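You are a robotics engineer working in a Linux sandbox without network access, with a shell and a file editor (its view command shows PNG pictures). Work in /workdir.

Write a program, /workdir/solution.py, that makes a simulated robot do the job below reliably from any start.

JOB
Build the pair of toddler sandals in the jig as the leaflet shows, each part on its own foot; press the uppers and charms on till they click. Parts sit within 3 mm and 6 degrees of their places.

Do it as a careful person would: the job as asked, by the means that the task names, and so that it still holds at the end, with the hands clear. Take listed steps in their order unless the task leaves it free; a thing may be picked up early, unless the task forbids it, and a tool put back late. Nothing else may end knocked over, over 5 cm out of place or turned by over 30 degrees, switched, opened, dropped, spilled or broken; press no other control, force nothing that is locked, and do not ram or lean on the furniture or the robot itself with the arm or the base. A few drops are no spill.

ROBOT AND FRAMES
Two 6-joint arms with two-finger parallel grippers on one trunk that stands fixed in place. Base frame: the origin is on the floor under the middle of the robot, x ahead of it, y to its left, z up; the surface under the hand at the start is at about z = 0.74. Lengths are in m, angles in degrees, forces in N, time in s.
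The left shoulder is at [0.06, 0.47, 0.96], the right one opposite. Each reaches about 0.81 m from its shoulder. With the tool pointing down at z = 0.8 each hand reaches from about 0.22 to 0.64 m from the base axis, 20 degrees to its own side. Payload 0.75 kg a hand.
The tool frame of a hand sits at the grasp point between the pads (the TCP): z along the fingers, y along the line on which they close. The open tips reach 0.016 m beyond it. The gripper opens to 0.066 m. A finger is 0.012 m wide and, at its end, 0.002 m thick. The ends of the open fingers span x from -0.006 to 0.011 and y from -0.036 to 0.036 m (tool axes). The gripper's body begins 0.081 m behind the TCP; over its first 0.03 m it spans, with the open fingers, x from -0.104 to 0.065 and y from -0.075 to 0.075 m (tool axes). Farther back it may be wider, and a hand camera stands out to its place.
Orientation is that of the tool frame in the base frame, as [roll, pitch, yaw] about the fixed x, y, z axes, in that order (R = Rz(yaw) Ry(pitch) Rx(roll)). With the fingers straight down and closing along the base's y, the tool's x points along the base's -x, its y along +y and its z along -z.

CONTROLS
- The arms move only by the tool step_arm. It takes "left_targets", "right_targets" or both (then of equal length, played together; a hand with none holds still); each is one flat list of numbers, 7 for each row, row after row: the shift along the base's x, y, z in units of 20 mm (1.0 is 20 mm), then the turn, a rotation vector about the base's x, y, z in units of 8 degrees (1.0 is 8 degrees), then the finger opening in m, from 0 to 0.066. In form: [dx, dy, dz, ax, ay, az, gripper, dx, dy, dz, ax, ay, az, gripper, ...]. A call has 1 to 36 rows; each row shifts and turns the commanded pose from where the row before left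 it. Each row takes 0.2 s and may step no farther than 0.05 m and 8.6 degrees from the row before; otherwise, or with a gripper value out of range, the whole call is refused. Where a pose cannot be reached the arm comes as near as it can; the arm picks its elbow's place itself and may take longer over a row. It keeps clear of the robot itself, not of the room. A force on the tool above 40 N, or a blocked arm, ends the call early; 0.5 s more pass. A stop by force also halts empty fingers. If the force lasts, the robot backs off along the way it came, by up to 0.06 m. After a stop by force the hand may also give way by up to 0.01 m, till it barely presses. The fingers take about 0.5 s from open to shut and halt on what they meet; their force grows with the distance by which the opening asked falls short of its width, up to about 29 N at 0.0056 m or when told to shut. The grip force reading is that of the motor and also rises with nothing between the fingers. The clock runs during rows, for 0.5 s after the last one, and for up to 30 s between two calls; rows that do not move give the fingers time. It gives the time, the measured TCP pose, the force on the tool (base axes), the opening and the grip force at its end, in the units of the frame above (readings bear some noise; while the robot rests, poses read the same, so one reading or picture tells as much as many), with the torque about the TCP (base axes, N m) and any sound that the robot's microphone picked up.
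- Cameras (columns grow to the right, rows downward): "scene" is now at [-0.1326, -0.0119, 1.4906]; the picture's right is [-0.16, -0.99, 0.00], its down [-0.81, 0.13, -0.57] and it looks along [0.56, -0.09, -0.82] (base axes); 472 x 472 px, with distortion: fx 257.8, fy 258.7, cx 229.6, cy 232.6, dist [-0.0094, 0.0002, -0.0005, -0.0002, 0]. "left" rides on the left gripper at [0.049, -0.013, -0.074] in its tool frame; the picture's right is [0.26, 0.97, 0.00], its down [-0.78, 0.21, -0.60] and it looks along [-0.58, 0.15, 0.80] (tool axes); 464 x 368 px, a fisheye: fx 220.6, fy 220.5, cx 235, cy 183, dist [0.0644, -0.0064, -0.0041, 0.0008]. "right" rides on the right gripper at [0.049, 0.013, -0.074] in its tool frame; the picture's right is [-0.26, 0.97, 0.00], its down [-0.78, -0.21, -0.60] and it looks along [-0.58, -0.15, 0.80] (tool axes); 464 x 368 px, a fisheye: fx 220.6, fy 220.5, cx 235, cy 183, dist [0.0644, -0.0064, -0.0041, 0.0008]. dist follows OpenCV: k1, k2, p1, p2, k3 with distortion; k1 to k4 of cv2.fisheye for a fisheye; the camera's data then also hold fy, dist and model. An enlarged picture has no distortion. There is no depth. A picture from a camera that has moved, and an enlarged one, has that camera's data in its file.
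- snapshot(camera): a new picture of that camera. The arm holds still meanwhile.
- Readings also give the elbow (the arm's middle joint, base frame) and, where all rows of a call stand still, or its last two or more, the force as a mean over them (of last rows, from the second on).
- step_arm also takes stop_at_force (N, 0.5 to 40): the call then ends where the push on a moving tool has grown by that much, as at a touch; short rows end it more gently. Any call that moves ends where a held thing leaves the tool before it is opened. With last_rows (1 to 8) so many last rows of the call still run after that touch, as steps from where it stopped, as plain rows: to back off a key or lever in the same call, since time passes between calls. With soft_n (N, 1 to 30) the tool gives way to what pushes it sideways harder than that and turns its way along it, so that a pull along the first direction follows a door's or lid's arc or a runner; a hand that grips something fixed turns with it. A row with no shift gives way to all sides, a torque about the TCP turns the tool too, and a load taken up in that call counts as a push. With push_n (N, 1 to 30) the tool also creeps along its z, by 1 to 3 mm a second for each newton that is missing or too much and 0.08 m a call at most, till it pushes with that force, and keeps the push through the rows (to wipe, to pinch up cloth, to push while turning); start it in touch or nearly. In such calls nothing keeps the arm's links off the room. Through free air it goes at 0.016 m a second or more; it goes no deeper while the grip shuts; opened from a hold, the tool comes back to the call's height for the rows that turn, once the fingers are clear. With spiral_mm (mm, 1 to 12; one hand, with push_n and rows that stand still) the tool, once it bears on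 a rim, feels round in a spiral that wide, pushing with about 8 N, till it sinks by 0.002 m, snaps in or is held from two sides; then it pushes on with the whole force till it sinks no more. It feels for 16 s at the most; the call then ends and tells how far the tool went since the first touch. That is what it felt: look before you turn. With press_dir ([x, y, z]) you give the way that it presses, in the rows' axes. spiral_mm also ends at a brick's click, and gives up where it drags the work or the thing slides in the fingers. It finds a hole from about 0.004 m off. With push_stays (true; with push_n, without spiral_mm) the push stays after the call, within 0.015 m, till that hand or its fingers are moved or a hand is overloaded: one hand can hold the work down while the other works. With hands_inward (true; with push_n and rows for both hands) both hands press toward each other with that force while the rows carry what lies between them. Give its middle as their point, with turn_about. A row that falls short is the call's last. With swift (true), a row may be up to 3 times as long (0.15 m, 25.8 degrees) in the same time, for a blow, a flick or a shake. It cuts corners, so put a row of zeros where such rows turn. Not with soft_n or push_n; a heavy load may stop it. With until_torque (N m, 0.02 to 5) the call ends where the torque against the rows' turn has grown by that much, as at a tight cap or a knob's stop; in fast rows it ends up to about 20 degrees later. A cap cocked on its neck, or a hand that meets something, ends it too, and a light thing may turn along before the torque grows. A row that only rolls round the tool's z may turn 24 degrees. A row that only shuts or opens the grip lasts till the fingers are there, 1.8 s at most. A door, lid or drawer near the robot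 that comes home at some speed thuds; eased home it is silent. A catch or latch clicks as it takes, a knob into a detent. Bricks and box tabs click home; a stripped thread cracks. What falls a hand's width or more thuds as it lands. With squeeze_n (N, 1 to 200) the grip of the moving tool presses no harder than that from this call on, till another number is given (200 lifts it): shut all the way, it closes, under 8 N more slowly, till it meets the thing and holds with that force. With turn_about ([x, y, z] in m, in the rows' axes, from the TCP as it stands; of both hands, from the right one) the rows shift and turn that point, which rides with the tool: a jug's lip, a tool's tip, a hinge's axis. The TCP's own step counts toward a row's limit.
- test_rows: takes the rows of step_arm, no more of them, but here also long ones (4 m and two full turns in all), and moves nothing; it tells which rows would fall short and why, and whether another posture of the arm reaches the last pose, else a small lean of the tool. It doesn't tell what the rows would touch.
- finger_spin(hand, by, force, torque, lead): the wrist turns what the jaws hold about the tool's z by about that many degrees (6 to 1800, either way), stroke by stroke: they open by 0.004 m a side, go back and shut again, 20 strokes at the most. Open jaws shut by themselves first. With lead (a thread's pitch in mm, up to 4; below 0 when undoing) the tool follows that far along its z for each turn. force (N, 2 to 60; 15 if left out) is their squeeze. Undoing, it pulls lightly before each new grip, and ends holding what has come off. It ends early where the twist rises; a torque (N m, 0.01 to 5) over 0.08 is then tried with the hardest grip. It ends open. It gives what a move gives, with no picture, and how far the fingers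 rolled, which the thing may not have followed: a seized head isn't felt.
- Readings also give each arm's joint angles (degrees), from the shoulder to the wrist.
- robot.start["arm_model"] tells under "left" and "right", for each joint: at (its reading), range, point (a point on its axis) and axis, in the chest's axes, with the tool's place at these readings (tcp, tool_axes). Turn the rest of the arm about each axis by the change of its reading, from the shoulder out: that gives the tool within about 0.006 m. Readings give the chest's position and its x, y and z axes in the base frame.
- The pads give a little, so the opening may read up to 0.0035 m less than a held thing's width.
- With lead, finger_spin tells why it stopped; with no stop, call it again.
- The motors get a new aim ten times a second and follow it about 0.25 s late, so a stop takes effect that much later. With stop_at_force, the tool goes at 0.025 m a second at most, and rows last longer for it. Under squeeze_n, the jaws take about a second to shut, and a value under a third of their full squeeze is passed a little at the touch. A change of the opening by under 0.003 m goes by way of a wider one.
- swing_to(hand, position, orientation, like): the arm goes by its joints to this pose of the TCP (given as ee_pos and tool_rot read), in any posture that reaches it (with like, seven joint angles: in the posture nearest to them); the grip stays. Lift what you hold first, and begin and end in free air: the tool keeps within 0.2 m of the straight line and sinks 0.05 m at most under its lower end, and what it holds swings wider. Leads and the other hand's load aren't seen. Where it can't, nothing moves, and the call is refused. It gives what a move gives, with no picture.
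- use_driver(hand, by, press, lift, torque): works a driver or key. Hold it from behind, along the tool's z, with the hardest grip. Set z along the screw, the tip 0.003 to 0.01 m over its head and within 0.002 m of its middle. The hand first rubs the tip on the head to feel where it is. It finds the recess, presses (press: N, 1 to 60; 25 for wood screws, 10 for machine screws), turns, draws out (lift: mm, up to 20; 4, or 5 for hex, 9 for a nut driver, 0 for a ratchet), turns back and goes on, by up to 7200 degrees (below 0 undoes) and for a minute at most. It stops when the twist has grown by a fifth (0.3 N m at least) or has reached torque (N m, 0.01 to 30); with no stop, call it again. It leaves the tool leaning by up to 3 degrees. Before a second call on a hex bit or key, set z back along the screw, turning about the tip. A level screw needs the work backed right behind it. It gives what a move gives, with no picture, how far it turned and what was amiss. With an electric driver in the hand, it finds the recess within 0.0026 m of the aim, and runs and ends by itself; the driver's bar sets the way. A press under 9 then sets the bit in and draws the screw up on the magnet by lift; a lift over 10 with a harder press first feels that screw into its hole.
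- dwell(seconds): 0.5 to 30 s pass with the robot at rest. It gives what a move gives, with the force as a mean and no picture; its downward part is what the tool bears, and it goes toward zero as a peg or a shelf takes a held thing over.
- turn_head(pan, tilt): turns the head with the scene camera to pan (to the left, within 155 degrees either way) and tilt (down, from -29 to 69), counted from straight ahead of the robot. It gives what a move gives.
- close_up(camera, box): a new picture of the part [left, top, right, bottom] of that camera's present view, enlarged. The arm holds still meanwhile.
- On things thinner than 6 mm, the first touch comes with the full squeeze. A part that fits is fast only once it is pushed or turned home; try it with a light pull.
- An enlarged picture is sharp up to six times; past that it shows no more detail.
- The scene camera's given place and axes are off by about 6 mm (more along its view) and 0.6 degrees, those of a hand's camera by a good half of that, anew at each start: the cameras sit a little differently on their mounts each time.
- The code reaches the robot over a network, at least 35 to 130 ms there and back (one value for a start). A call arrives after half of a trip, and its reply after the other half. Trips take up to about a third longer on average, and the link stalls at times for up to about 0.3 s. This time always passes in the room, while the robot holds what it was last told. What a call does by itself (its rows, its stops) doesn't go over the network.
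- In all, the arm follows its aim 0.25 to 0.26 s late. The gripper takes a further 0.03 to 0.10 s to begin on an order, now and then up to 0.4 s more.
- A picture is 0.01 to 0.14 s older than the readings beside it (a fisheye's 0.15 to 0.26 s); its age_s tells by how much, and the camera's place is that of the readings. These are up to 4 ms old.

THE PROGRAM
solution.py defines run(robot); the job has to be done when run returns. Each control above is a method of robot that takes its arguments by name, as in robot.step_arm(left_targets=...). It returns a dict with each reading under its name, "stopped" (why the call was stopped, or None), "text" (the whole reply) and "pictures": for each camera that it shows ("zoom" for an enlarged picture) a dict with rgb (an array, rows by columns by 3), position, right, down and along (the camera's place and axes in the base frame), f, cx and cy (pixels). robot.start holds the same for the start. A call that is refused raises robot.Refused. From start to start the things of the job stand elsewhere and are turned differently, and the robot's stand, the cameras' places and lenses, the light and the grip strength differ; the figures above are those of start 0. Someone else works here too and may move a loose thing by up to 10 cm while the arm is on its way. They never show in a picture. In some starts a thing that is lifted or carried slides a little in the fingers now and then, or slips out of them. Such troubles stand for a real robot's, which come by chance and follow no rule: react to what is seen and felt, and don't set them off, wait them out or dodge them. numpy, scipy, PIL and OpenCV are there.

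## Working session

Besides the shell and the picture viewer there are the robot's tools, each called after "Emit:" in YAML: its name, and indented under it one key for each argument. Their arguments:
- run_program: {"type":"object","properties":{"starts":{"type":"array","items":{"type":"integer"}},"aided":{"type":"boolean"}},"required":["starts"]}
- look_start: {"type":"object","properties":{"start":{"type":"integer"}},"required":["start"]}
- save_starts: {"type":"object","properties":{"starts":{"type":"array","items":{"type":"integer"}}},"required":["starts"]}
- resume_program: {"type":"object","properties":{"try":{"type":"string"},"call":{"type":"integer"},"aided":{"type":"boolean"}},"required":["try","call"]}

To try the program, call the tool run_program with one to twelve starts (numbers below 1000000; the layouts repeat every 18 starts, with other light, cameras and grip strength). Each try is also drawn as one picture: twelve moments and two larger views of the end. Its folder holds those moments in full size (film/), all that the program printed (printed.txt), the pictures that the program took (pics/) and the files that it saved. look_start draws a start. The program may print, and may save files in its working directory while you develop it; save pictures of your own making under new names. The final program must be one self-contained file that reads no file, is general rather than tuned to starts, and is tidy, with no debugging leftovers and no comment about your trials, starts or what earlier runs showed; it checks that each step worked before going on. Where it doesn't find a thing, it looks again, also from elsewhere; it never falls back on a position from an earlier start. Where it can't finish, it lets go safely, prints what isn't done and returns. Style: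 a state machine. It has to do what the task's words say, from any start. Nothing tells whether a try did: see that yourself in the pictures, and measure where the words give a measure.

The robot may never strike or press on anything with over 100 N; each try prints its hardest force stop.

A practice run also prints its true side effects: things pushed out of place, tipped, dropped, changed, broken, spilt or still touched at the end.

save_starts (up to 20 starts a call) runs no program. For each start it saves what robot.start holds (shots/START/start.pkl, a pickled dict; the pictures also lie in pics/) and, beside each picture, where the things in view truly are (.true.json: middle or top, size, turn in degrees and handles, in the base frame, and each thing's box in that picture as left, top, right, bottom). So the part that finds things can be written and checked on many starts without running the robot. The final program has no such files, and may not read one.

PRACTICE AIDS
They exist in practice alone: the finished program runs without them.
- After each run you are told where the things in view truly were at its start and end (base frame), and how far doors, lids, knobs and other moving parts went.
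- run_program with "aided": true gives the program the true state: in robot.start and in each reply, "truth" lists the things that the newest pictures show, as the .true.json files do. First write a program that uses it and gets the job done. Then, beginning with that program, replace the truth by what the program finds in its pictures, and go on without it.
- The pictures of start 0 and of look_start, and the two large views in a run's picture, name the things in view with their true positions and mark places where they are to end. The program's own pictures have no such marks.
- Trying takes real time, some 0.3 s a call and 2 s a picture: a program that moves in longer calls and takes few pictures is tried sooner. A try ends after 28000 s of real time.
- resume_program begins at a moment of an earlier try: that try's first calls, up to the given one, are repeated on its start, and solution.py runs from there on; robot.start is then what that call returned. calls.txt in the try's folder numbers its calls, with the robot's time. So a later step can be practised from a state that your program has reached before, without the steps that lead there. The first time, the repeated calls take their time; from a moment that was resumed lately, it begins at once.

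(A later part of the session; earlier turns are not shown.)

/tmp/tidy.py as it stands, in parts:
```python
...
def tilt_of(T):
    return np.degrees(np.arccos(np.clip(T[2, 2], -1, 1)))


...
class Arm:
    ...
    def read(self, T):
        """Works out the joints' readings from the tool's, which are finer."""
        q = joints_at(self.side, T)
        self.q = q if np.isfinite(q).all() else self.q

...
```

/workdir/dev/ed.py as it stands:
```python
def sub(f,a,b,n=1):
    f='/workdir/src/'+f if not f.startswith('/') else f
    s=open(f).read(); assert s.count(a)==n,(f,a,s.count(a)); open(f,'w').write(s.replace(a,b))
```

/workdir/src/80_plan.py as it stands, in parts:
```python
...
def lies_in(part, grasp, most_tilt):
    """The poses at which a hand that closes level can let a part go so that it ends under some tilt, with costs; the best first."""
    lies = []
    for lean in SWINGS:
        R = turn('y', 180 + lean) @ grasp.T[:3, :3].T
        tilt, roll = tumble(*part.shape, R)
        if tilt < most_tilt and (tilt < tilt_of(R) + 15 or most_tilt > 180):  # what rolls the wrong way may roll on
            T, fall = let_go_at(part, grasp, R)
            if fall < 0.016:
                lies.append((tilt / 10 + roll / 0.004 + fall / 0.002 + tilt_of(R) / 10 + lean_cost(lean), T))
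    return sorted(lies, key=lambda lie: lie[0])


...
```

```bash
cd /workdir; python3 - <<'E'
exec(open('/workdir/dev/ed.py').read())
sub('80_plan.py',"(tilt < tilt_of(R) + 15 or most_tilt > 180)","(tilt < tilt_of(R) + 6 or most_tilt > 180)")
E
for l in 1 4; do python3 dev/t_right2.py $l 6 | grep -E "heel cup|strap 1|180" | cut -c1-330 & done; wait; cat dev/tidy.py
```

```text
1 strap 146 [-0.6  0.1 -0.8] 95(34,-42)>13(-36,42) | 91(-38,42)>12(-36,42,f1) | 91(-38,42)>23(-30,48) | 95(34,-42)>13(-36,42) | 95(-34,42)>13(-36,42) | 95(34,-42)>13(-36,42) 1.8
1 strap 148 [ 0.5 -0.1 -0.9] 93(35,-42)>12(30,-48,f5) | 99(35,-42)>13(-36,42) | 99(35,-42)>13(-36,42) | 99(35,-42)>13(-36,42) | 99(35,-42)>13(-36,42) | 93(-35,42)>23(-36,42) 2.0
1 strap 155 [-0.   0.4 -0.9] 89(30,-36)>13(-36,42) | 89(30,-36)>13(-36,42) | 89(30,-36)>13(-36,42) | 89(30,-36)>13(-36,42) | 89(30,-36)>13(-36,42) | 98(-15,42)>31(42,-42) 1.9
1 heel cup 89 [ 0.2 -1.   0. ] 5(40,-42) | 1(-46,42) | 1(-46,42) | 1(-46,42) | 1(-46,42) | 39(-36,42) 0.9
1 heel cup 93 [-0.1  1.  -0. ] 3(-48,42) | 3(-48,42) | 3(-48,42) | 15(-36,42) | 10(-36,48) | 15(-36,42) 0.7
1 heel cup 158 [-0.  -0.4 -0.9] 83(15,-60)>26(-15,48) | 106(48,-48)>9(-42,42) | 83(15,-60)>26(-15,48) | 106(48,-48)>9(-42,42) | 83(15,-60)>26(-15,48) | 83(15,-60)>1(-46,42) 2.3
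1 star 180 [-0.  0. -1.] 96(-42,42)>23(-29,36) | 96(-42,42)>23(-29,36) | 96(-42,42)>23(-29,36) | 96(-42,42)>23(-29,36) | 96(-42,42)>23(-29,36) | 96(-42,42)>18(-34,36,f1) 2.0
1 heart 180 [-0.  0. -1.] 102(-36,42,f1)>16(-35,36,f1) | 102(-36,42,f1)>22(29,-36,f1) | 102(-36,42,f1)>16(-35,36,f1) | 108(-36,36)>28(-29,36) | 102(-36,42,f1)>22(29,-36,f1) | 102(-36,42,f1)>16(-35,36,f1) 1.7
4 strap 146 [-0.6  0.1 -0.8] 91(-38,42)>12(-36,42,f1) | 95(34,-42)>13(-36,42) | 95(34,-42)>13(-36,42) | 95(34,-42)>13(-36,42) | 91(-42,36)>90(0,0)>12(-36,42,f1) | 95(34,-42)>13(-36,42) 2.0
4 strap 148 [ 0.5 -0.1 -0.9] 99(35,-42)>13(-36,42) | 93(-35,42)>40(-36,48) | 93(35,-42)>90(0,0)>12(-36,42,f1) | 93(-35,42)>40(-36,48) | 93(-35,42)>40(-36,48) | 92(42,-42)>90(0,0)>12(-36,42,f1) 2.3
4 strap 155 [-0.   0.4 -0.9] 89(30,-36)>40(-36,60,f10) | 89(30,-36)>13(-36,42) | 89(30,-36)>40(-36,60,f10) | 89(30,-36)>40(-36,60,f10) | 89(30,-36)>40(-36,60,f10) | 89(30,-36)>13(-36,42) 1.9
4 heel cup 89 [ 0.2 -1.   0. ] 5(-40,42) | 1(-46,42) | 7(-36,48) | 1(-46,42) | 11(-35,42) | 26(-15,48) 0.7
4 heel cup 93 [-0.1  1.  -0. ] 9(-42,42) | 21(30,-42) | 21(30,-42) | 3(-48,42) | 9(42,-42) | 15(36,-42) 0.9
4 heel cup 158 [-0.  -0.4 -0.9] 83(15,-60)>11(-35,42) | 106(48,-48)>3(-48,42) | 106(48,-48)>3(-48,42) | 83(15,-60)>1(-46,42) | 83(15,-60)>1(-46,42) | 83(15,-60)>11(35,-42) 2.3
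4 star 180 [-0.  0. -1.] 96(-42,42)>17(-34,36,f1) | 96(-42,42)>18(-34,36,f1) | 96(-42,42)>23(-29,36) | 96(-42,42)>23(-29,36) | 96(-42,42)>18(-34,36,f1) | 96(-42,42)>18(-34,36,f1) 1.6
4 heart 180 [-0.  0. -1.] 96(-42,42)>18(-29,36) | 102(-36,42)>16(-35,36,f1) | 96(42,-42)>28(-30,36,f1) | 102(-36,42,f1)>31(-15,42) | 96(-42,42)>18(-29,36) | 96(-42,42)>18(-29,36) 1.7
# builds the final program: no harness, no log lines
import glob,json,re,sys,textwrap,ast,collections
txt=''.join(open(f).read() for f in sorted(glob.glob('/workdir/src/[0-9]*.py')))
P=json.load(open('/workdir/src/params.json'))
GROUPS=[("points (x, y) round a sole, and its pegs: their places; radius, shoulder's and tip's height, hole's radius",['outline','pegs','peg']),
("the midsole's holes (middle and half axes) and the cushions (half axes)",['ball hole','heel hole','ball cushion','heel cushion']),
("the charms: radii; of the heart, two scales and a shift",['star','flower','clover','heart']),
("an upper's sockets (radius, height) and stud (radii of its disc and of itself, shoulder's and tip's height)",['socket','stud']),
("arched uppers: sections (y, left, right, height); squareness, wall and trims; the place of the stud's foot",['toe cap','toe cap shell','toe cap stud','strap','strap shell','strap stud']),
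("the heel cup: points (x, y, height) along its wall; the wall's thickness, trim and lean",['heel cup','heel cup shell']),
("the jig: half sizes, thickness, the left foot's place and its line; pins and their profile (radius, height)",['jig','jig line','jig pins','jig pin']),
("printed letters (x, y, height, width, slant) and their outlines",['jig letters','sole letter L','sole letter R','toe cap letters L','toe cap letters R','strap letters L','strap letters R','heel cup letter L','heel cup letter R','glyph L','glyph R','glyph R eye']),
("sections of a shut finger in the tool's axes (z, back, front, inside, outside)",['finger'])]
assert sorted(k for _,g in GROUPS for k in g)==sorted(P),set(P)^{k for _,g in GROUPS for k in g}
L=['S = {name: np.array(values, float) for name, values in {']
for c,g in GROUPS:
    L.append('    # '+c)
    for k in g:
        body=', '.join(f'{round(v,3):g}' for v in P[k])
        L+=textwrap.wrap(f'[{body}],',128,initial_indent=f"    '{k}': ",subsequent_indent=' '*8)
L.append('}.items()}')
txt=txt.replace('#PARAMS','\n'.join(L))
txt=''.join(l for l in txt.splitlines(True) if not l.rstrip().endswith('#LOG'))
HEAD='''"""Builds a pair of toddler sandals in their jig.

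The scene camera finds the jig and the parts by fitting their shapes to its pictures. A state machine (Job) then takes
the leaflet's steps in order: it plans a grasp, guides the hand by the hand's own camera, lays the part in or presses it
on till it clicks, and looks at the result before it goes on.
"""
'''
txt=HEAD+txt
assert not re.search(r'#LOG|self\.log|MOVES|#[A-Z]{3}|\.seen\b',txt),re.findall(r'.*(?:#LOG|self\.log|MOVES|#[A-Z]{3}|\.seen\b).*',txt)
tree=ast.parse(txt)
used=collections.Counter(); defined=set()
for n in ast.walk(tree):
    if isinstance(n,(ast.FunctionDef,ast.ClassDef)): defined.add(n.name)
    elif isinstance(n,ast.Name): (used.update([n.id]) if isinstance(n.ctx,ast.Load) else defined.add(n.id))
    elif isinstance(n,ast.Attribute): (used.update([n.attr]) if isinstance(n.ctx,ast.Load) else defined.add(n.attr))
    elif isinstance(n,ast.alias): defined.add((n.asname or n.name).split('.')[0])
print('unused',sorted(d for d in defined if not used[d]))
for f in ast.walk(tree):
    if isinstance(f,ast.FunctionDef):
        st={n.id for n in ast.walk(f) if isinstance(n,ast.Name) and isinstance(n.ctx,ast.Store)}|{a.arg for a in f.args.args}
        ld={n.id for n in ast.walk(f) if isinstance(n,ast.Name) and isinstance(n.ctx,ast.Load)}
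        if st-ld-{'_','self'}: print('unused local',f.name,st-ld-{'_','self'})
print('lines',txt.count('\n'),'longest',max(map(len,txt.split('\n'))),'over 130:',sum(len(l)>130 for l in txt.split('\n')),'prints',txt.count('print('))
open(sys.argv[1] if len(sys.argv)>1 else '/workdir/solution.py','w').write(txt)
```

```bash
cd /workdir; python3 - <<'E'
exec(open('/workdir/dev/ed.py').read())
sub('80_plan.py',"(tilt < tilt_of(R) + 6 or most_tilt > 180)","(tilt < tilt_of(R) + 3.5 or most_tilt > 180)")
E
for l in 1 4; do python3 dev/t_right2.py $l 6 | grep -E "heel cup|strap 1|180|NONE" | cut -c1-330 & done; wait
```

```text
1 strap 146 [-0.6  0.1 -0.8] 95(34,-42)>13(-36,42) | 91(-38,42)>12(-36,42,f1) | 91(-38,42)>23(-30,48) | 95(34,-42)>13(-36,42) | 95(-34,42)>13(-36,42) | 95(34,-42)>13(-36,42) 1.0
1 strap 148 [ 0.5 -0.1 -0.9] 93(35,-42)>12(30,-48,f5) | 99(35,-42)>13(-36,42) | 99(35,-42)>13(-36,42) | 99(35,-42)>13(-36,42) | 99(35,-42)>13(-36,42) | 93(-35,42)>23(-36,42) 1.0
1 strap 155 [-0.   0.4 -0.9] 89(30,-36)>13(-36,42) | 89(30,-36)>13(-36,42) | 89(30,-36)>13(-36,42) | 89(30,-36)>13(-36,42) | 89(30,-36)>13(-36,42) | 98(-15,42)>31(42,-42) 1.2
1 heel cup 89 [ 0.2 -1.   0. ] 5(40,-42) | 1(-46,42) | 1(-46,42) | 1(-46,42) | 1(-46,42) | 39(-36,42) 0.6
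1 heel cup 93 [-0.1  1.  -0. ] 3(-48,42) | 3(-48,42) | 3(-48,42) | 15(-36,42) | 10(-36,48) | 15(-36,42) 0.6
1 heel cup 158 [-0.  -0.4 -0.9] 87(36,-36)>26(-15,48) | 106(48,-48)>9(-42,42) | 106(48,-48)>9(-42,42) | 106(48,-48)>9(-42,42) | 106(48,-48)>9(-42,42) | 106(-48,48)>3(-48,42) 1.4
1 star 180 [-0.  0. -1.] 96(-42,42)>23(-29,36) | 96(-42,42)>23(-29,36) | 96(-42,42)>23(-29,36) | 96(-42,42)>23(-29,36) | 96(-42,42)>23(-29,36) | 96(-42,42)>18(-34,36,f1) 1.1
1 heart 180 [-0.  0. -1.] 102(-36,42,f1)>16(-35,36,f1) | 102(-36,42,f1)>22(29,-36,f1) | 102(-36,42,f1)>16(-35,36,f1) | 108(-36,36)>28(-29,36) | 102(-36,42,f1)>22(29,-36,f1) | 102(-36,42,f1)>16(-35,36,f1) 1.1
4 strap 146 [-0.6  0.1 -0.8] 91(-38,42)>12(-36,42,f1) | 95(34,-42)>13(-36,42) | 95(34,-42)>13(-36,42) | 95(34,-42)>13(-36,42) | 91(-42,36)>90(0,0)>12(-36,42,f1) | 95(34,-42)>13(-36,42) 1.1
4 strap 148 [ 0.5 -0.1 -0.9] 99(35,-42)>13(-36,42) | 93(-35,42)>40(-36,48) | 93(35,-42)>90(0,0)>12(-36,42,f1) | 93(-35,42)>40(-36,48) | 93(-35,42)>40(-36,48) | 92(42,-42)>90(0,0)>12(-36,42,f1) 1.3
4 strap 155 [-0.   0.4 -0.9] 89(30,-36)>40(-36,60,f10) | 89(30,-36)>13(-36,42) | 89(30,-36)>40(-36,60,f10) | 89(30,-36)>40(-36,60,f10) | 89(30,-36)>40(-36,60,f10) | 89(30,-36)>13(-36,42) 1.1
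4 heel cup 89 [ 0.2 -1.   0. ] 5(-40,42) | 1(-46,42) | 7(-36,48) | 1(-46,42) | 11(-35,42) | 26(-15,48) 0.6
4 heel cup 93 [-0.1  1.  -0. ] 9(-42,42) | 21(30,-42) | 21(30,-42) | 3(-48,42) | 9(42,-42) | 15(36,-42) 0.6
4 heel cup 158 [-0.  -0.4 -0.9] 106(48,-48)>3(-48,42) | 106(48,-48)>3(-48,42) | 106(48,-48)>3(-48,42) | 106(48,-48)>3(-48,42) | 106(48,-48)>3(-48,42) | 112(-42,48)>33(0,60,f15) 1.4
4 star 180 [-0.  0. -1.] 96(-42,42)>17(-34,36,f1) | 96(-42,42)>18(-34,36,f1) | 96(-42,42)>23(-29,36) | 96(-42,42)>23(-29,36) | 96(-42,42)>18(-34,36,f1) | 96(-42,42)>18(-34,36,f1) 1.0
4 heart 180 [-0.  0. -1.] 96(-42,42)>18(-29,36) | 102(-36,42)>16(-35,36,f1) | 96(42,-42)>28(-30,36,f1) | 102(-36,42,f1)>31(-15,42) | 96(-42,42)>18(-29,36) | 96(-42,42)>18(-29,36) 1.2
```

```bash
cd /workdir; cat src/60_bench.py src/70_arm.py
```

```text
# ---------------------------------------------------------------- the bench and what lies on it

# the leaflet's steps in their order, and its charms: the foot and the upper that each one goes on
STEPS = ('outsole', 'midsole', 'ball cushion', 'heel cushion', 'footbed', 'toe cap', 'heel cup', 'strap')
CHARM_PLACES = {'clover': ('L', 'toe cap'), 'star': ('L', 'strap'), 'flower': ('R', 'toe cap'), 'heart': ('R', 'strap')}
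SEARCH_ORDER = (('grey', ('jig',)), ('navy', ('toe cap', 'heel cup')), ('orange', ('strap',)), ('teal', ('footbed',)),
                ('cyan', UPPERS), ('brown', ('outsole',)), ('white', ('midsole',)), ('yellow', ('ball cushion', 'star')),
                ('purple', ('heel cushion',)), ('green', ('clover',)), ('pink', ('flower',)), ('red', ('heart',)))
CONFUSABLE = ({'teal', 'cyan'}, {'brown', 'orange'}, {'orange', 'red'}, {'red', 'pink'})


class Part:
    """A thing of the job. T is its pose in the room, or None while that is not known."""

    def __init__(self, kind, foot):
        self.kind, self.foot = kind, foot
        self.shape = (kind, foot if foot in feet_of(kind) else 'L')
        self.mesh = mesh_for(*self.shape)
        self.name = kind if kind == 'jig' else {'L': 'left ', 'R': 'right '}[foot] + kind
        self.colours = {KINDS[kind][0], 'cyan'} if kind in UPPERS else {KINDS[kind][0]}
        self.small = self.mesh.radius < SMALL
        self.T, self.state, self.support = None, 'loose', 0.0
        self.examined = False  # a hand's camera has told its foot and its lie
        self.fallen = False  # it may lie in any way and on anything
        self.askew = False  # it doesn't lie level
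        self.last_seen = None
        self.tries = self.misses = self.faults = 0
        self.shunned = []  # the holds in which it wouldn't stay or go home

    def middle(self):
        return apply(self.T, self.mesh.middle)

    def toppled(self):
        return tilt_of(self.T) > (8 if self.small else 30)

    def doubt(self, in_focus):
        """How far a new picture may correct its pose."""
        if self.kind == 'jig':
            return None
        yaw = np.degrees(1 / (self.mesh.radius / MM))
        if self.state == 'placed':
            return flat_doubt(self.T, 1.5, 2 * yaw, 1.5, yaw) if in_focus else flat_doubt(self.T, 0.4, 0.4 * yaw)
        if in_focus:
            return flat_doubt(self.T, 3, 3 * yaw, 3, 2 * yaw) if self.askew else flat_doubt(self.T, 3, 3 * yaw)
        return flat_doubt(self.T, 1, yaw)


class Bench:
    """The table as the scene camera shows it."""

    def __init__(self, robot):
        self.robot = robot
        self.jig = Part('jig', 'L')
        self.parts = [Part(kind, foot) for kind in STEPS for foot in 'LR']
        self.parts += [Part(kind, foot) for kind, (foot, _) in CHARM_PLACES.items()]
        self.table = self.leaflet = None
        self.blocked = []  # points at which a part could not be set down

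    def part(self, kind, foot):
        return next(p for p in self.parts if (p.kind, p.foot) == (kind, foot))

    def known(self):
        return [p for p in [self.jig] + self.parts if p.T is not None and p.state != 'held']

    def due(self):
        """The part whose turn it is."""
        return next((p for p in self.parts if p.state != 'placed'), None)

    def loose(self):
        return [p for p in self.known() if p.state == 'loose' and p is not self.jig]

    def crowding(self, part, points, reach):
        """The other loose parts that lie beside or over some points of a part, within some reach; the nearest first."""
        others = [p for p in self.loose() if p is not part and p.middle()[2] > points[:, 2].min()]
        room = {p: np.linalg.norm(apply(p.T, p.mesh.cloud(4 * MM)[0])[:, None, :2] - points[:, :2], axis=2).min() for p in others}
        return sorted((p for p in others if room[p] < reach), key=room.get)

    def fastened(self):
        return [p for p in self.parts if p.state == 'placed' and p.kind in CLICKING]

    def screens(self, point, reach, without=None):
        """Bodies for the known things round a point, to tell what they hide."""
        return [Body(p.mesh, p.T, mute=True) for p in self.known()
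                if p is not without and np.linalg.norm(p.middle() - point) < p.mesh.radius + reach]

    def furniture(self):
        """Outlines and heights of the robot's own stand and of the leaflet."""
        blocks = [(np.array([(-0.1, -1), (0.18, -1), (0.18, 1), (-0.1, 1)]), 0.83)]
        blocks += [(oval((SHOULDER[0], SHOULDER[1] * side), 0.11), 1.05) for side in SIDES.values()]
        if self.leaflet is not None:
            a, b = self.leaflet
            along = (a - b) / np.linalg.norm(a - b)
            back = np.array([along[1], -along[0]])
            a, b = a + 0.012 * along - 0.008 * back, b - 0.012 * along - 0.008 * back
            blocks.append((np.array([a, b, b + 0.17 * back, a + 0.17 * back]), TABLE + 0.33))
        return blocks

    def seat(self, part):
        """Where a part belongs, given where the things that bear it are."""
        if part.kind in CHARMS:
            upper = self.part(CHARM_PLACES[part.kind][1], part.foot)
            return upper.T @ pose(UP * S[upper.kind + ' stud'][2] * MM)
        mirror = np.array([1 if part.foot == 'L' else -1, 1, 1]) * MM
        if part.kind == 'outsole':
            _, _, thick, foot_x, foot_y, _ = S['jig']
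            return self.jig.T @ pose(mirror * (-foot_x, foot_y, thick))
        xy = {'ball cushion': S['ball hole'], 'heel cushion': S['heel hole'], 'toe cap': S['toe cap stud'],
              'strap': S['strap stud'], 'heel cup': pegs()[2].mean(0)}.get(part.kind, (0, 0))
        sole = 'footbed' if part.kind in UPPERS else 'outsole' if part.kind == 'midsole' else 'midsole'
        return self.part(sole, part.foot).T @ pose(mirror * (*xy[:2], 0 if part.kind in CUSHIONS else THICK))

    def seats(self, part):
        """All poses at which a part may be let go over its seat. A cushion falls the rest of the way into its hole."""
        fall = 5.4 * MM if part.kind in CUSHIONS else 0
        return np.array([self.seat(part) @ flat(0, 0, fall, yaw) for yaw in range(0, 360, KINDS[part.kind][1])])

    def seat_near(self, part, T):
        return min((self.seat(part) @ flat(0, 0, 0, yaw) for yaw in range(0, 360, KINDS[part.kind][1])), key=lambda seat: gap(seat, T)[1])

    def overview(self, pan, tilt):
        """Turns the head and finds the table and the leaflet."""
        self.robot.turn_head(pan=pan, tilt=tilt)
        self.view = Picture(self.robot.snapshot(camera='scene')['pictures']['scene'])
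        self.eye, self.view.mount = self.view.stated, np.eye(4)
        self.table, self.leaflet = find_furniture(self.view, self.eye)

    def zoom(self, point, half):
        """An enlarged picture of what lies within `half` of a point."""
        side = half * self.view.sharpness(self.eye, point)
        centre = np.clip(self.view.where(self.eye, point), side, self.view.size - side)
        reply = self.robot.close_up(camera='scene', box=np.r_[centre - side, centre + side].tolist())
        picture = Picture(reply['pictures']['zoom'], self.view.gain)
        picture.mount = inverse(self.view.stated) @ picture.stated
        return picture

    def on_table(self, picture, eye):
        """The pixels that show the table's top or what lies on it, without the leaflet."""
        pixels = np.mgrid[:picture.size[1], :picture.size[0]][::-1].transpose(1, 2, 0)
        xy = picture.ground(eye, pixels[::4, ::4], TABLE + 0.005)[..., :2]
        inside = depth_inside(self.table, xy) > 0.008
        if self.leaflet is not None:
            inside &= depth_inside(np.r_[self.leaflet, self.leaflet[::-1] * 2 - (eye @ picture.mount)[:2, 3]], xy) < -0.015
        return cv2.resize(inside.astype(np.uint8), tuple(picture.size), interpolation=cv2.INTER_NEAREST) > 0

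    def tiles(self, which=slice(None)):
        """Enlarged pictures that cover the table, each with the spot in its middle."""
        along = np.linspace(self.table[:, 1].min() + 0.17, self.table[:, 1].max() - 0.17, 4)
        spots = [np.array([self.table[:, 0].mean() - 0.06, y, TABLE]) for y in along[which]]
        return [(self.zoom(spot, 0.26), spot) for spot in spots]

    def refresh(self, tiles):
        """Searches for the loose parts that are missing or no longer where they were."""
        self.blocked = []
        for part in self.loose():
            tile, _ = min(tiles, key=lambda tile: abs(tile[1][1] - part.middle()[1]))
            body = Body(part.mesh, part.T, part.doubt(True))
            fit([tile], self.eye, None, [body, *self.screens(body.middle(), 0.1, part)], (5, 3, 2.5), spacing=3)
            print('      refresh', part.name, round(body.support, 2), body.seen, np.round((body.T - part.T)[:2, 3] / MM, 1))  #LOG
            if body.support < 0.5:
                part.T = None
        self.search([p for p in self.parts if p.T is None], tiles)

    def traces(self, picture, eye, part):
        """Points at which a picture shows a colour of a part where nothing known has it; the largest patches first."""
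        mask = np.zeros(picture.size[::-1], bool)
        for colour in part.colours:
            alike = {colour}.union(*(pair for pair in CONFUSABLE if colour in pair))
            bodies = [Body(p.mesh, p.T) for p in self.known() if p.colours & alike]
            mask |= (picture.colour_map(COLOUR[colour]) > 0.5) & ~outline_mask(picture, eye, bodies, 4)
        mask = cv2.morphologyEx((mask & self.on_table(picture, eye)).astype(np.uint8), cv2.MORPH_OPEN, np.ones((3, 3), np.uint8))
        scale = part.mesh.radius * picture.sharpness(eye, picture.ground(eye, picture.centre, TABLE))
        return [picture.ground(eye, pixel, TABLE + part.mesh.middle[2]) for pixel in blobs(mask, 0.05 * scale ** 2)[:2]]

    def search(self, wanted, tiles):
        """Looks for some parts that lie upright on the table; gives the pictures in which it found them."""
        for part in wanted:
            part.T, part.examined, part.askew = None, False, False
        bodies = [Body(p.mesh, p.T, mute=True) for p in self.known()]
        free = [self.on_table(tile, self.eye) & ~outline_mask(tile, self.eye, bodies, 2) for tile, _ in tiles]
        sightings, pictures = [], []
        for colour, kinds in SEARCH_ORDER:
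            parts = [p for p in wanted if p.kind in kinds]
            shapes = list(dict.fromkeys(p.shape for p in parts))
            for (tile, spot), unexplained in zip(tiles, free):
                mask = tile.colour_map(COLOUR[colour]) > 0.5
                for _ in range(6):
                    if sum(any(seen[s].score > 0.75 for s in shapes if s in seen) for seen in sightings) >= len(parts):
                        break
                    radius = min(p.mesh.radius for p in parts)
                    scale = radius * tile.sharpness(self.eye, spot)
                    found = blobs(mask & unexplained, 0.12 * scale ** 2)
                    if not found:
                        break
                    mask &= cv2.circle(np.ones(mask.shape, np.uint8), tuple(map(int, found[0])), int(scale / 2), 0, -1) > 0
                    point = tile.ground(self.eye, found[0], TABLE + parts[0].mesh.middle[2])
                    picture = self.zoom(point, max(0.15, 1.5 * radius))
                    matches = self.matches(picture, shapes, point, 0.01 + 0.7 * radius, bodies)
                    if matches:
                        best = max(matches.values(), key=lambda body: body.score)
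                        bodies.append(Body(best.mesh, best.T, mute=True))
                        sightings.append(matches)
                        pictures.append(picture)
                        for (other, _), pixels in zip(tiles, free):
                            pixels &= ~outline_mask(other, self.eye, [best], 3)
        scores = np.array([[seen[p.shape].score if p.shape in seen else 0 for seen in sightings] for p in wanted], ndmin=2)
        for i, j in zip(*linear_sum_assignment(scores, maximize=True)):
            if scores[i, j] > 0.75 * wanted[i].fallen:
                wanted[i].T = sightings[j][wanted[i].shape].T
        self.sightings = sightings  #LOG
        return pictures

    def matches(self, picture, shapes, point, span, bodies):
        """Those of some shapes that fit the picture near a point, other than where something known lies."""
        near = [b for b in bodies if np.linalg.norm(b.middle() - point) < b.mesh.radius + 2 * span + 0.06]
        found = {shape: identify(picture, self.eye, *shape, point, span, near) for shape in shapes}
        return {shape: body for shape, body in found.items() if body and body.score > 0.5
                and all(np.linalg.norm(body.middle() - b.middle()) > 0.4 * min(b.mesh.radius, body.mesh.radius) for b in near)}

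    def calibrate(self, pictures, reaches):
        """Sets the scene camera so that the parts, whose sizes are known, all lie on the table."""
        parts = self.known()
        poses = [flat(*p.T[:2, 3], TABLE, yaw_of(p.T)) for p in parts]
        bodies = [Body(p.mesh, T, flat_doubt(T, 20, 3)) for p, T in zip(parts, poses)]
        self.eye, _ = fit(pictures, self.eye, spread(4, 6, 0.6, 0.6), bodies, reaches, spacing=6)
        for part, body in zip(parts, bodies):
            part.T = body.T
        self.table, self.leaflet = find_furniture(self.view, self.eye)
        return bodies

    def survey(self, pan, tilt):
        """Finds the table, the jig and the parts with the head turned one way; tells whether the jig is in view."""
        self.overview(pan, tilt)
        if self.table is None:
            return False
        pictures = self.search([self.jig], self.tiles(slice(1, 3))) or self.search([self.jig], self.tiles())
        if self.jig.T is None:
            return False
        self.calibrate(pictures, (12, 8, 5, 3, 2.5))
        pictures = self.search(self.parts, self.tiles())
        self.calibrate(pictures[::2], (4, 3, 2.5, 2.5))
        return True


# ---------------------------------------------------------------- one arm

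WIDEST = 0.066
HOVER = 0.06  # the height from which a hand comes straight down to a thing
SAG = np.array([0, 1.6, 0.64, 0.5, 0.45, 0])  # degrees by which gravity pulls each joint off its command
FRICTION = np.array([0.33, 0.42, 0.37, 0.1, 0.07, 0.15])  # degrees by which each joint trails its command
SHOULDER_FRICTION = 0.38  # what the shoulder's load adds to that
STIFFNESS = np.array([200, 270, 230, 60, 120, 25])  # N m to the radian
# what the readings don't tell: the joints' zeros, the arm's stand, the tool's seat and an error that varies with posture
DRIFT = spread(0.9, 0.9, 0.25, 0.25)
UNKNOWNS = np.r_[np.full(6, 1.2), spread(6, 3, 0.15, 0.15), spread(1, 1, 0.3, 0.3), DRIFT]


def read_pose(reply, hand):
    return pose(reply[hand + '_ee_pos'], Rotation.from_euler('xyz', reply[hand + '_tool_rot'], degrees=True).as_matrix())


class Mishap(Exception):
    """A move ended early: the hand met something or lost its load."""


class OutOfReach(Mishap):
    """A move asks for a pose that the arm can't take."""


class Ear:
    """Keeps count of the snaps that hold. A pop is a snap that comes undone."""

    def __init__(self):
        self.holding, self.clicked = 0, False

    def listen(self, reply):
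        for sound in re.findall('snap|click|pop', str(reply.get('heard'))):
            self.holding += -1 if sound == 'pop' else 1
            self.clicked |= sound != 'pop'
        return reply


class Arm:
    """Moves a hand to true poses. Each picture of its camera teaches it how far its readings are off."""

    def __init__(self, robot, hand, ear):
        self.robot, self.hand, self.side, self.ear = robot, hand, SIDES[hand], ear
        self.take(robot.start)
        self.opening = WIDEST
        self.command = read_pose(robot.start, hand)
        self.gain = None
        self.stated_mount = inverse(self.command) @ Picture(robot.start['pictures'][hand]).stated
        self.mount = pose((0.0485, -0.0129 * self.side, -0.074), turn('z', 90 - 14.85 * self.side) @ turn('x', -36.65))
        self.errors, self.covariance, self.looked_at = np.zeros(24), np.diag(UNKNOWNS ** 2), self.q
        self.lag = np.zeros(6)
        self.held, self.hold, self.hold_doubt, self.parked = None, None, None, False

    def take(self, reply):
        self.reply = self.ear.listen(reply)
        self.q = np.delete(reply[self.hand + '_joint angles'], 2)
        self.read(read_pose(reply, self.hand))
        self.width = reply[self.hand + '_width']
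        self.force = np.array(reply[self.hand + '_wrist_force'])

    def read(self, T):
        """Works out the joints' readings from the tool's, which are finer."""
        q = joints_at(self.side, T)
        self.q = q if np.isfinite(q).all() else self.q

    # -- where the tool truly is

    def _memory(self, q):
        return np.exp(-np.sum(((q - self.looked_at) / 35) ** 2))

    def true_at(self, q, errors=None):
        e = self.errors if errors is None else errors
        return twist(e[6:12]) @ tool_at(self.side, q + e[:6]) @ twist(e[12:18] + self._memory(q) * e[18:])

    def tool(self):
        return self.true_at(self.q)

    def joints_for(self, T):
        """The readings at which the tool is truly at T."""
        e = self.errors
        q = self.looked_at
        for _ in range(3):
            q = joints_at(self.side, inverse(twist(e[6:12])) @ T @ inverse(twist(e[12:18] + self._memory(q) * e[18:]))) - e[:6]
        return q

    def reaches(self, T):
        """Tells whether the tool can get to a pose and rise from it."""
        return all(leeway(self.joints_for(above(T, height))) > 2.5 for height in (0, HOVER))

    def expect(self):
        """Carries the estimate over to the present posture; gives the tool's pose, its slopes and its covariance."""
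        keep = np.r_[np.ones(18), np.full(6, self._memory(self.q))]
        self.errors, self.looked_at = self.errors * keep, self.q
        self.covariance = self.covariance * np.outer(keep, keep)
        self.covariance[18:, 18:] += np.diag(DRIFT ** 2) * (1.1 - keep[-1] ** 2)
        T = self.tool()
        slopes = np.array([untwist(inverse(T) @ self.true_at(self.q, self.errors + 1e-5 * d)) / 1e-5 for d in np.eye(24)]).T
        return T, slopes, slopes @ self.covariance @ slopes.T

    def learn(self, expected, seen, covariance):
        T, slopes, before = expected
        gain = self.covariance @ slopes.T @ np.linalg.inv(before)
        self.errors = self.errors + gain @ untwist(inverse(T) @ seen)
        self.covariance = self.covariance - gain @ (before - covariance) @ gain.T
        self.errors[18:] += untwist(inverse(self.tool()) @ seen)

    # -- its camera

    def snapshot(self):
        time.sleep(0.5)  # a picture is older than the readings
        data = self.ear.listen(self.robot.snapshot(camera=self.hand))['pictures'][self.hand]
        if self.gain is None:
            self.gain = wood_gain(data['rgb'])
        picture = Picture(data, self.gain)
        picture.mount = self.mount
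        self.read(picture.stated @ inverse(self.stated_mount))
        MOVES.append(dict(hand=self.hand, late=self.q))  #LOG
        return picture

    def zoom(self, view, eye, point, half):
        """An enlarged picture of what lies within `half` of a point, taken where `view` was."""
        side = min(half * view.sharpness(eye, point), view.size[1] / 2 - 1)
        centre = np.clip(view.where(eye, point), side, view.size - side)
        reply = self.ear.listen(self.robot.close_up(camera=self.hand, box=np.r_[centre - side, centre + side].tolist()))
        picture = Picture(reply['pictures']['zoom'], view.gain)
        picture.mount = self.mount @ inverse(view.stated) @ picture.stated
        return picture

    def fingers(self):
        return Body(fingers_mesh(self.width), np.eye(4), carried=True, mute=True)

    def calibrate(self):
        """Finds how the camera sits on the hand, from the fingers at two openings."""
        camera, doubt = self.mount, np.diag(spread(3, 3, 0.3, 0.3) ** 2)
        for opening in (WIDEST, 0.012):
            self.grip(opening)
            picture = self.snapshot()
            picture.mount = np.eye(4)
            fingers = Body(fingers_mesh(self.width), np.eye(4))
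            camera, doubt = fit([picture], camera, doubt, [fingers], (16, 10, 6, 4, 2.5), spacing=3)
            print('calibrate', self.hand, self.width, fingers.support, untwist(inverse(self.mount) @ camera) * [1e3, 1e3, 1e3, 57.3, 57.3, 57.3])  #LOG
        self.mount = camera

    # -- moving

    def swing(self, T):
        """Goes to a pose by the robot's own means, which also sets the command to a known value."""
        angles = Rotation.from_matrix(T[:3, :3]).as_euler('xyz', degrees=True)
        self.take(self.robot.swing_to(hand=self.hand, position=T[:3, 3].tolist(), orientation=angles.tolist(),
                                      like=np.insert(joints_at(self.side, T), 2, 0).tolist()))
        self.command = T

    def send(self, commands, swift=False, **options):
        """Steps the command through some poses."""
        if not np.isfinite(commands).all():
            raise OutOfReach('a pose is out of reach')
        rows, scale = [], 3 if swift else 1
        for T in commands:
            distance, angle = gap(self.command, T)
            n = int(max(distance / 0.048, angle / 8.3) / scale) + 1
            spin = np.degrees(Rotation.from_matrix(T[:3, :3] @ self.command[:3, :3].T).as_rotvec())
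            rows += [np.r_[(T[:3, 3] - self.command[:3, 3]) / 0.02 / n, spin / 8 / n, self.opening]] * n
            self.command = T
        if swift:
            options['swift'] = True
        for first in range(0, len(rows), 36):
            self.take(self.robot.step_arm(**{self.hand + '_targets': np.ravel(rows[first:first + 36]).tolist()}, **options))
            short = any('out of reach' in key for key in self.reply)
            if self.reply['stopped'] or short:  # the robot has then changed its command
                self.command = tool_at(self.side, self.command_for(self.q, 0))
                raise Mishap(self.reply['stopped']) if self.reply['stopped'] else OutOfReach('the arm fell short')

    def command_for(self, q, way):
        """The command that brings the joints to q when they get there in the given directions."""
        pull = levers(q)
        friction = FRICTION + SHOULDER_FRICTION * np.abs(pull) * (np.arange(6) == 1)
        return q - SAG * pull + way * friction + self.lag

    def follow(self, path, swift=False):
        """Goes through some sets of joint readings, and ends on a command that lets no joint creep on."""
        steps = np.diff([self.q, *path], axis=0)
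        if not (leeway(path[-1]) > 0.7 and np.abs(steps).max() < 90):
            raise OutOfReach('a joint would pass its end')
        ways = np.clip(steps / 0.03, -1, 1)
        start = self.q  #LOG
        commands = [tool_at(self.side, self.command_for(q, way)) for q, way in zip(path, ways)]
        self.send(commands + commands[-1:] * 3 + [tool_at(self.side, self.command_for(path[-1], 0))], swift)
        MOVES.append(dict(hand=self.hand, start=start, path=np.array(path), ways=ways, end=self.q, force=self.force, lag=self.lag, t=self.reply['time']))  #LOG

    def line(self, T, step=0.012):
        """Takes the tool straight to a pose, slowing down at the end."""
        start = self.tool()
        distance, angle = gap(start, T)
        n = int(max(distance / step, angle / 6)) + 2
        shares = np.linspace(0, 1, n + 1)[1:]
        self.follow([self.joints_for(blend(start, T, s)) for s in (shares + np.sin(shares * np.pi / 2)) / 2])

    def miss(self, T, height_counts=0.5):
        """How far the tool is off a pose; a degree counts as a millimetre."""
        tool = self.tool()
        return np.linalg.norm(np.r_[(T - tool)[:3, 3] * (1, 1, height_counts), gap(T, tool)[1] * MM])

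    def settle(self, T, tolerance, height_counts=0.5):
        """Goes to a pose in free air, and corrects what the joints' friction leaves of the way."""
        self.line(T)
        misses = [self.miss(T) / MM]  #LOG
        for slack in (1, 1.3, 1.6, 2):
            if self.miss(T, height_counts) < slack * tolerance:
                break
            self.lag = np.clip(self.lag + 0.4 * (self.joints_for(T) - self.q), -0.25, 0.25)
            self.line(T)
            misses.append(self.miss(T) / MM)  #LOG
        print('      settle', np.array(misses))  #LOG

    def over(self, T):
        """How far the tool is above a pose."""
        return (self.tool() - T)[2, 3]

    def lower(self, T, stride):
        """Goes down to a pose a stride at a time, and ends early where the tool doesn't follow."""
        start = self.over(T)
        for height in np.linspace(start, 0, int(max(start, 0) / stride) + 2)[1:]:
            self.line(above(T, height), step=0.004)
            if self.over(T) > height + 0.003:
                break

    def rise(self, height):
        self.line(above(self.tool(), height), step=0.015)

    def bearing(self, q, force, way=None):
        """The command at which the tool bears straight down with about this force on what it touches at the readings q."""
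        torque = np.degrees(jacobian(self.side, q)[2]) * -force
        way = np.clip(torque, -1, 1) if way is None else way
        return tool_at(self.side, self.command_for(q, way) + np.degrees(torque / STIFFNESS))

    def press(self, force):
        T = self.bearing(self.q, force)
        self.send([blend(self.command, T, 0.5), T, T])

    def rub(self, poses, force, until=None):
        """Draws the tool through some poses, bearing on what it touches, at most till a test holds."""
        path = [self.q] + [self.joints_for(T) for T in poses]
        commands = [self.bearing(q, force, np.clip((q - before) / 0.03, -1, 1)) for before, q in zip(path, path[1:])]
        stretch = 6 if until else len(commands)
        for first in range(0, len(commands), stretch):
            self.send(commands[first:first + stretch])
            if until and until():
                break

    def wiggle(self, centre, radius, force, until=None):
        """Feels round a pose, at the tool's present height, in a spiral out and in again."""
        t = np.linspace(0, 1, 36)
        spiral = radius * np.sin(np.pi * t) * np.array([np.cos(7 * np.pi * t), np.sin(7 * np.pi * t), 0 * t])
        self.rub([shifted(centre, shift + UP * self.over(centre)) for shift in spiral.T], force, until)

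    def grip(self, opening, squeeze=200):
        self.opening = float(np.clip(opening, 0, WIDEST))
        self.send([self.command], squeeze_n=squeeze)
```

```bash
cd /workdir; rm -rf dev/src_bak11; cp -r src dev/src_bak11; python3 dev/tidy.py; python3 -c "
import ast,importlib.util
s=importlib.util.spec_from_file_location('s','/workdir/solution.py'); m=importlib.util.module_from_spec(s); s.loader.exec_module(m); print('ok')"; head -40 solution.py; cp solution.py dev/final_v1.py; df -h /workdir | tail -1
```

```text
unused ['_']
unused local search {'pixels'}
lines 2708 longest 153 over 130: 25 prints 2
ok
"""Builds a pair of toddler sandals in their jig.

The scene camera finds the jig and the parts by fitting their shapes to its pictures. A state machine (Job) then takes
the leaflet's steps in order: it plans a grasp, guides the hand by the hand's own camera, lays the part in or presses it
on till it clicks, and looks at the result before it goes on.
"""
import re
import time
from contextlib import suppress
from functools import lru_cache
from itertools import product

import cv2
import numpy as np
from scipy.interpolate import CubicSpline, PchipInterpolator
from scipy.linalg import block_diag
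from scipy.ndimage import gaussian_filter1d
from scipy.optimize import linear_sum_assignment
from scipy.spatial import Delaunay
from scipy.spatial.transform import Rotation

# ---------------------------------------------------------------- poses

MM = 0.001
UP = np.array([0.0, 0.0, 1.0])


def turn(axis, degrees):
    """Rotation matrix about the x, y or z axis."""
    c, s = np.cos(np.radians(degrees)), np.sin(np.radians(degrees))
    i, j = {'x': (1, 2), 'y': (2, 0), 'z': (0, 1)}[axis]
    R = np.eye(3)
    R[i, i], R[i, j], R[j, i], R[j, j] = c, -s, s, c
    return R


def pose(position=(0, 0, 0), R=None):
    T = np.eye(4)
    T[:3, 3] = position
    if R is not None:
/dev/vda        252G   16G   66G  20% /
```

Emit:
run_program:
  starts: [108,109,110,111]

```text
start 108: the program ran to its end; ended at 1408 s after 727 calls; force stops 0; side effects: none; picture: runs/033_start108/film.png
truly, at the start (base frame, m): left outsole middle [0.469, 0.074, 0.755], turned -89.0 degrees; left midsole middle [0.459, -0.425, 0.744], turned -94.0 degrees; left footbed middle [0.44, 0.287, 0.744], turned -90.0 degrees; heel cushion middle [0.453, 0.195, 0.744], turned 61.0 degrees; ball cushion middle [0.297, -0.048, 0.744], turned -149.0 degrees; right outsole middle [0.365, -0.563, 0.755], turned -19.0 degrees; right midsole middle [0.615, 0.168, 0.744], turned 86.0 degrees; right footbed middle [0.48, -0.295, 0.744], turned -92.0 degrees; heel cushion middle [0.352, -0.284, 0.744], turned -2.0 degrees; ball cushion middle [0.311, 0.011, 0.744], turned 110.0 degrees; left toe cap middle [0.316, -0.428, 0.757], turned -82.0 degrees; clover charm middle [0.264, -0.447, 0.744], turned 156.0 degrees; left instep strap middle [0.371, 0.41, 0.762], turned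 98.0 degrees; star charm middle [0.264, 0.147, 0.744], turned -43.0 degrees; left heel cup middle [0.291, -0.292, 0.76], turned 110.0 degrees; right toe cap middle [0.276, 0.229, 0.757], turned 2.0 degrees
truly, at the end (base frame, m): left outsole middle [0.459, -0.054, 0.765], turned -91.0 degrees; left midsole middle [0.46, -0.055, 0.762], turned -91.0 degrees; left footbed middle [0.459, -0.055, 0.77], turned -90.0 degrees; right outsole middle [0.459, -0.167, 0.765], turned -90.0 degrees; right midsole middle [0.459, -0.167, 0.762], turned -90.0 degrees; right footbed middle [0.459, -0.167, 0.77], turned -90.0 degrees; left toe cap middle [0.519, -0.055, 0.791], turned -90.0 degrees; left instep strap middle [0.465, -0.054, 0.797], turned -90.0 degrees; left heel cup middle [0.406, -0.053, 0.794], turned -91.0 degrees; right toe cap middle [0.519, -0.167, 0.791], turned -90.0 degrees; flower charm middle [0.51, -0.166, 0.808], turned -30.0 degrees; right instep strap middle [0.465, -0.167, 0.797], turned -90.0 degrees; heart charm middle [0.465, -0.168, 0.819], turned -90.0 degrees; right heel cup middle [0.405, -0.167, 0.794], turned -91.0 degrees; charm pack middle [0.31, 0.715, 0.749], turned -6.0 degrees; crepe brush middle [0.435, 0.72, 0.75], turned 2.0 degrees
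stopped: stopped in row 8 (right hand): the held thing left the tool; the commanded pose is now the measured one
both sandals are built

start 109: the program ran to its end; ended at 1537 s after 813 calls; force stops 0; side effects: none; picture: runs/033_start109/film.png
truly, at the start (base frame, m): left outsole middle [0.54, 0.175, 0.755], turned -90.0 degrees; left midsole middle [0.582, -0.308, 0.744], turned -109.0 degrees; left footbed middle [0.705, 0.406, 0.744], turned -160.0 degrees; heel cushion middle [0.432, 0.253, 0.744], turned 126.0 degrees; ball cushion middle [0.418, 0.143, 0.744], turned 52.0 degrees; right outsole middle [0.569, -0.432, 0.755], turned 95.0 degrees; right midsole middle [0.612, 0.269, 0.744], turned -88.0 degrees; right footbed middle [0.525, -0.181, 0.744], turned -96.0 degrees; heel cushion middle [0.332, -0.329, 0.744], turned -171.0 degrees; ball cushion middle [0.356, -0.154, 0.744], turned -59.0 degrees; left toe cap middle [0.389, -0.269, 0.757], turned -93.0 degrees; clover charm middle [0.359, -0.425, 0.744], turned 4.0 degrees; left instep strap middle [0.3, 0.097, 0.762], turned -126.0 degrees; star charm middle [0.45, 0.448, 0.744], turned -146.0 degrees; left heel cup middle [0.35, -0.063, 0.76], turned -38.0 degrees; right toe cap middle [0.392, 0.341, 0.757], turned 50.0 degrees
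truly, at the end (base frame, m): left outsole middle [0.509, 0.046, 0.765], turned -91.0 degrees; left midsole middle [0.508, 0.047, 0.762], turned -91.0 degrees; left footbed middle [0.508, 0.046, 0.77], turned -91.0 degrees; right outsole middle [0.51, -0.066, 0.765], turned -89.0 degrees; right midsole middle [0.51, -0.066, 0.762], turned -89.0 degrees; right footbed middle [0.51, -0.066, 0.77], turned -89.0 degrees; left toe cap middle [0.568, 0.045, 0.791], turned -91.0 degrees; left instep strap middle [0.515, 0.046, 0.797], turned -92.0 degrees; left heel cup middle [0.455, 0.047, 0.794], turned -91.0 degrees; right toe cap middle [0.569, -0.065, 0.791], turned -89.0 degrees; flower charm middle [0.561, -0.064, 0.808], turned -149.0 degrees; right instep strap middle [0.516, -0.066, 0.797], turned -88.0 degrees; heart charm middle [0.515, -0.067, 0.819], turned -88.0 degrees; right heel cup middle [0.456, -0.067, 0.794], turned -89.0 degrees; charm pack middle [0.36, 0.815, 0.749], turned -6.0 degrees; crepe brush middle [0.485, 0.82, 0.75], turned 2.0 degrees
both sandals are built

start 110: the program ran to its end; ended at 1441 s after 772 calls; force stops 0; side effects: none; picture: runs/033_start110/film.png
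truly, at the start (base frame, m): left outsole middle [0.523, 0.029, 0.755], turned -90.0 degrees; left midsole middle [0.543, -0.455, 0.744], turned -88.0 degrees; left footbed middle [0.577, 0.327, 0.744], turned -163.0 degrees; heel cushion middle [0.353, -0.079, 0.744], turned 97.0 degrees; ball cushion middle [0.318, -0.131, 0.744], turned 154.0 degrees; right outsole middle [0.618, -0.603, 0.755], turned -170.0 degrees; right midsole middle [0.56, 0.134, 0.744], turned -105.0 degrees; right footbed middle [0.536, -0.353, 0.744], turned -87.0 degrees; heel cushion middle [0.385, -0.491, 0.744], turned 172.0 degrees; ball cushion middle [0.342, -0.235, 0.744], turned 20.0 degrees; left toe cap middle [0.315, -0.376, 0.757], turned -164.0 degrees; clover charm middle [0.296, -0.461, 0.744], turned -50.0 degrees; left instep strap middle [0.298, 0.061, 0.762], turned -94.0 degrees; star charm middle [0.421, 0.224, 0.744], turned 5.0 degrees; left heel cup middle [0.404, -0.371, 0.76], turned 20.0 degrees; right toe cap middle [0.383, 0.136, 0.757], turned -78.0 degrees
truly, at the end (base frame, m): left outsole middle [0.509, -0.104, 0.765], turned -90.0 degrees; left midsole middle [0.509, -0.104, 0.762], turned -90.0 degrees; left footbed middle [0.509, -0.105, 0.77], turned -90.0 degrees; right outsole middle [0.509, -0.217, 0.765], turned -90.0 degrees; right midsole middle [0.509, -0.216, 0.762], turned -90.0 degrees; right footbed middle [0.51, -0.216, 0.77], turned -90.0 degrees; left toe cap middle [0.569, -0.105, 0.791], turned -90.0 degrees; left instep strap middle [0.515, -0.104, 0.797], turned -90.0 degrees; star charm middle [0.515, -0.102, 0.819], turned -18.0 degrees; left heel cup middle [0.455, -0.104, 0.794], turned -90.0 degrees; right toe cap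 middle [0.569, -0.216, 0.791], turned -90.0 degrees; flower charm middle [0.56, -0.215, 0.808], turned -151.0 degrees; right instep strap middle [0.515, -0.217, 0.797], turned -90.0 degrees; heart charm middle [0.515, -0.218, 0.819], turned -89.0 degrees; right heel cup middle [0.456, -0.217, 0.794], turned -89.0 degrees; charm pack middle [0.36, 0.665, 0.749], turned -6.0 degrees
stopped: stopped in row 8 (right hand): the held thing left the tool; the commanded pose is now the measured one
both sandals are built

start 111: the program ran to its end; ended at 2277 s after 1173 calls; force stops 0; side effects: none; picture: runs/033_start111/film.png
truly, at the start (base frame, m): left outsole middle [0.526, 0.121, 0.755], turned -96.0 degrees; left midsole middle [0.535, -0.332, 0.744], turned -88.0 degrees; left footbed middle [0.568, 0.36, 0.744], turned 176.0 degrees; heel cushion middle [0.345, -0.022, 0.744], turned 101.0 degrees; ball cushion middle [0.351, 0.039, 0.744], turned -179.0 degrees; right outsole middle [0.608, -0.463, 0.755], turned -67.0 degrees; right midsole middle [0.523, 0.228, 0.744], turned -93.0 degrees; right footbed middle [0.533, -0.249, 0.744], turned -91.0 degrees; heel cushion middle [0.304, -0.111, 0.744], turned -126.0 degrees; ball cushion middle [0.308, 0.114, 0.744], turned -113.0 degrees; left toe cap middle [0.342, -0.444, 0.757], turned -167.0 degrees; clover charm middle [0.36, -0.09, 0.744], turned -134.0 degrees; left instep strap middle [0.328, 0.451, 0.762], turned 125.0 degrees; star charm middle [0.288, -0.043, 0.744], turned -147.0 degrees; left heel cup middle [0.39, -0.274, 0.76], turned 179.0 degrees; right toe cap middle [0.38, 0.22, 0.757], turned -94.0 degrees
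truly, at the end (base frame, m): left outsole middle [0.509, -0.004, 0.765], turned -91.0 degrees; left midsole middle [0.509, -0.005, 0.762], turned -91.0 degrees; left footbed middle [0.509, -0.004, 0.77], turned -91.0 degrees; right outsole middle [0.509, -0.116, 0.765], turned -89.0 degrees; right midsole middle [0.51, -0.116, 0.762], turned -89.0 degrees; right footbed middle [0.51, -0.116, 0.77], turned -89.0 degrees; left toe cap middle [0.569, -0.006, 0.791], turned -90.0 degrees; clover charm middle [0.36, -0.09, 0.744], turned -134.0 degrees; left instep strap middle [0.328, 0.451, 0.762], turned 125.0 degrees; star charm middle [0.288, -0.043, 0.744], turned -147.0 degrees; left heel cup middle [0.411, -0.354, 0.76], turned -172.0 degrees; right toe cap middle [0.353, -0.252, 0.757], turned 59.0 degrees; flower charm middle [0.32, 0.334, 0.744], turned -22.0 degrees; right instep strap middle [0.405, -0.51, 0.762], turned -159.0 degrees; right heel cup middle [0.389, 0.115, 0.76], turned -132.0 degrees; charm pack middle [0.36, 0.765, 0.749], turned -6.0 degrees
stopped: stopped in row 9 (right hand): the held thing left the tool; the commanded pose is now the measured one
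stopped: stopped in row 8 (right hand): the held thing left the tool; the commanded pose is now the measured one
not done: right toe cap, left heel cup, right heel cup, left strap, right strap, left clover, left star, right flower, right heart
```

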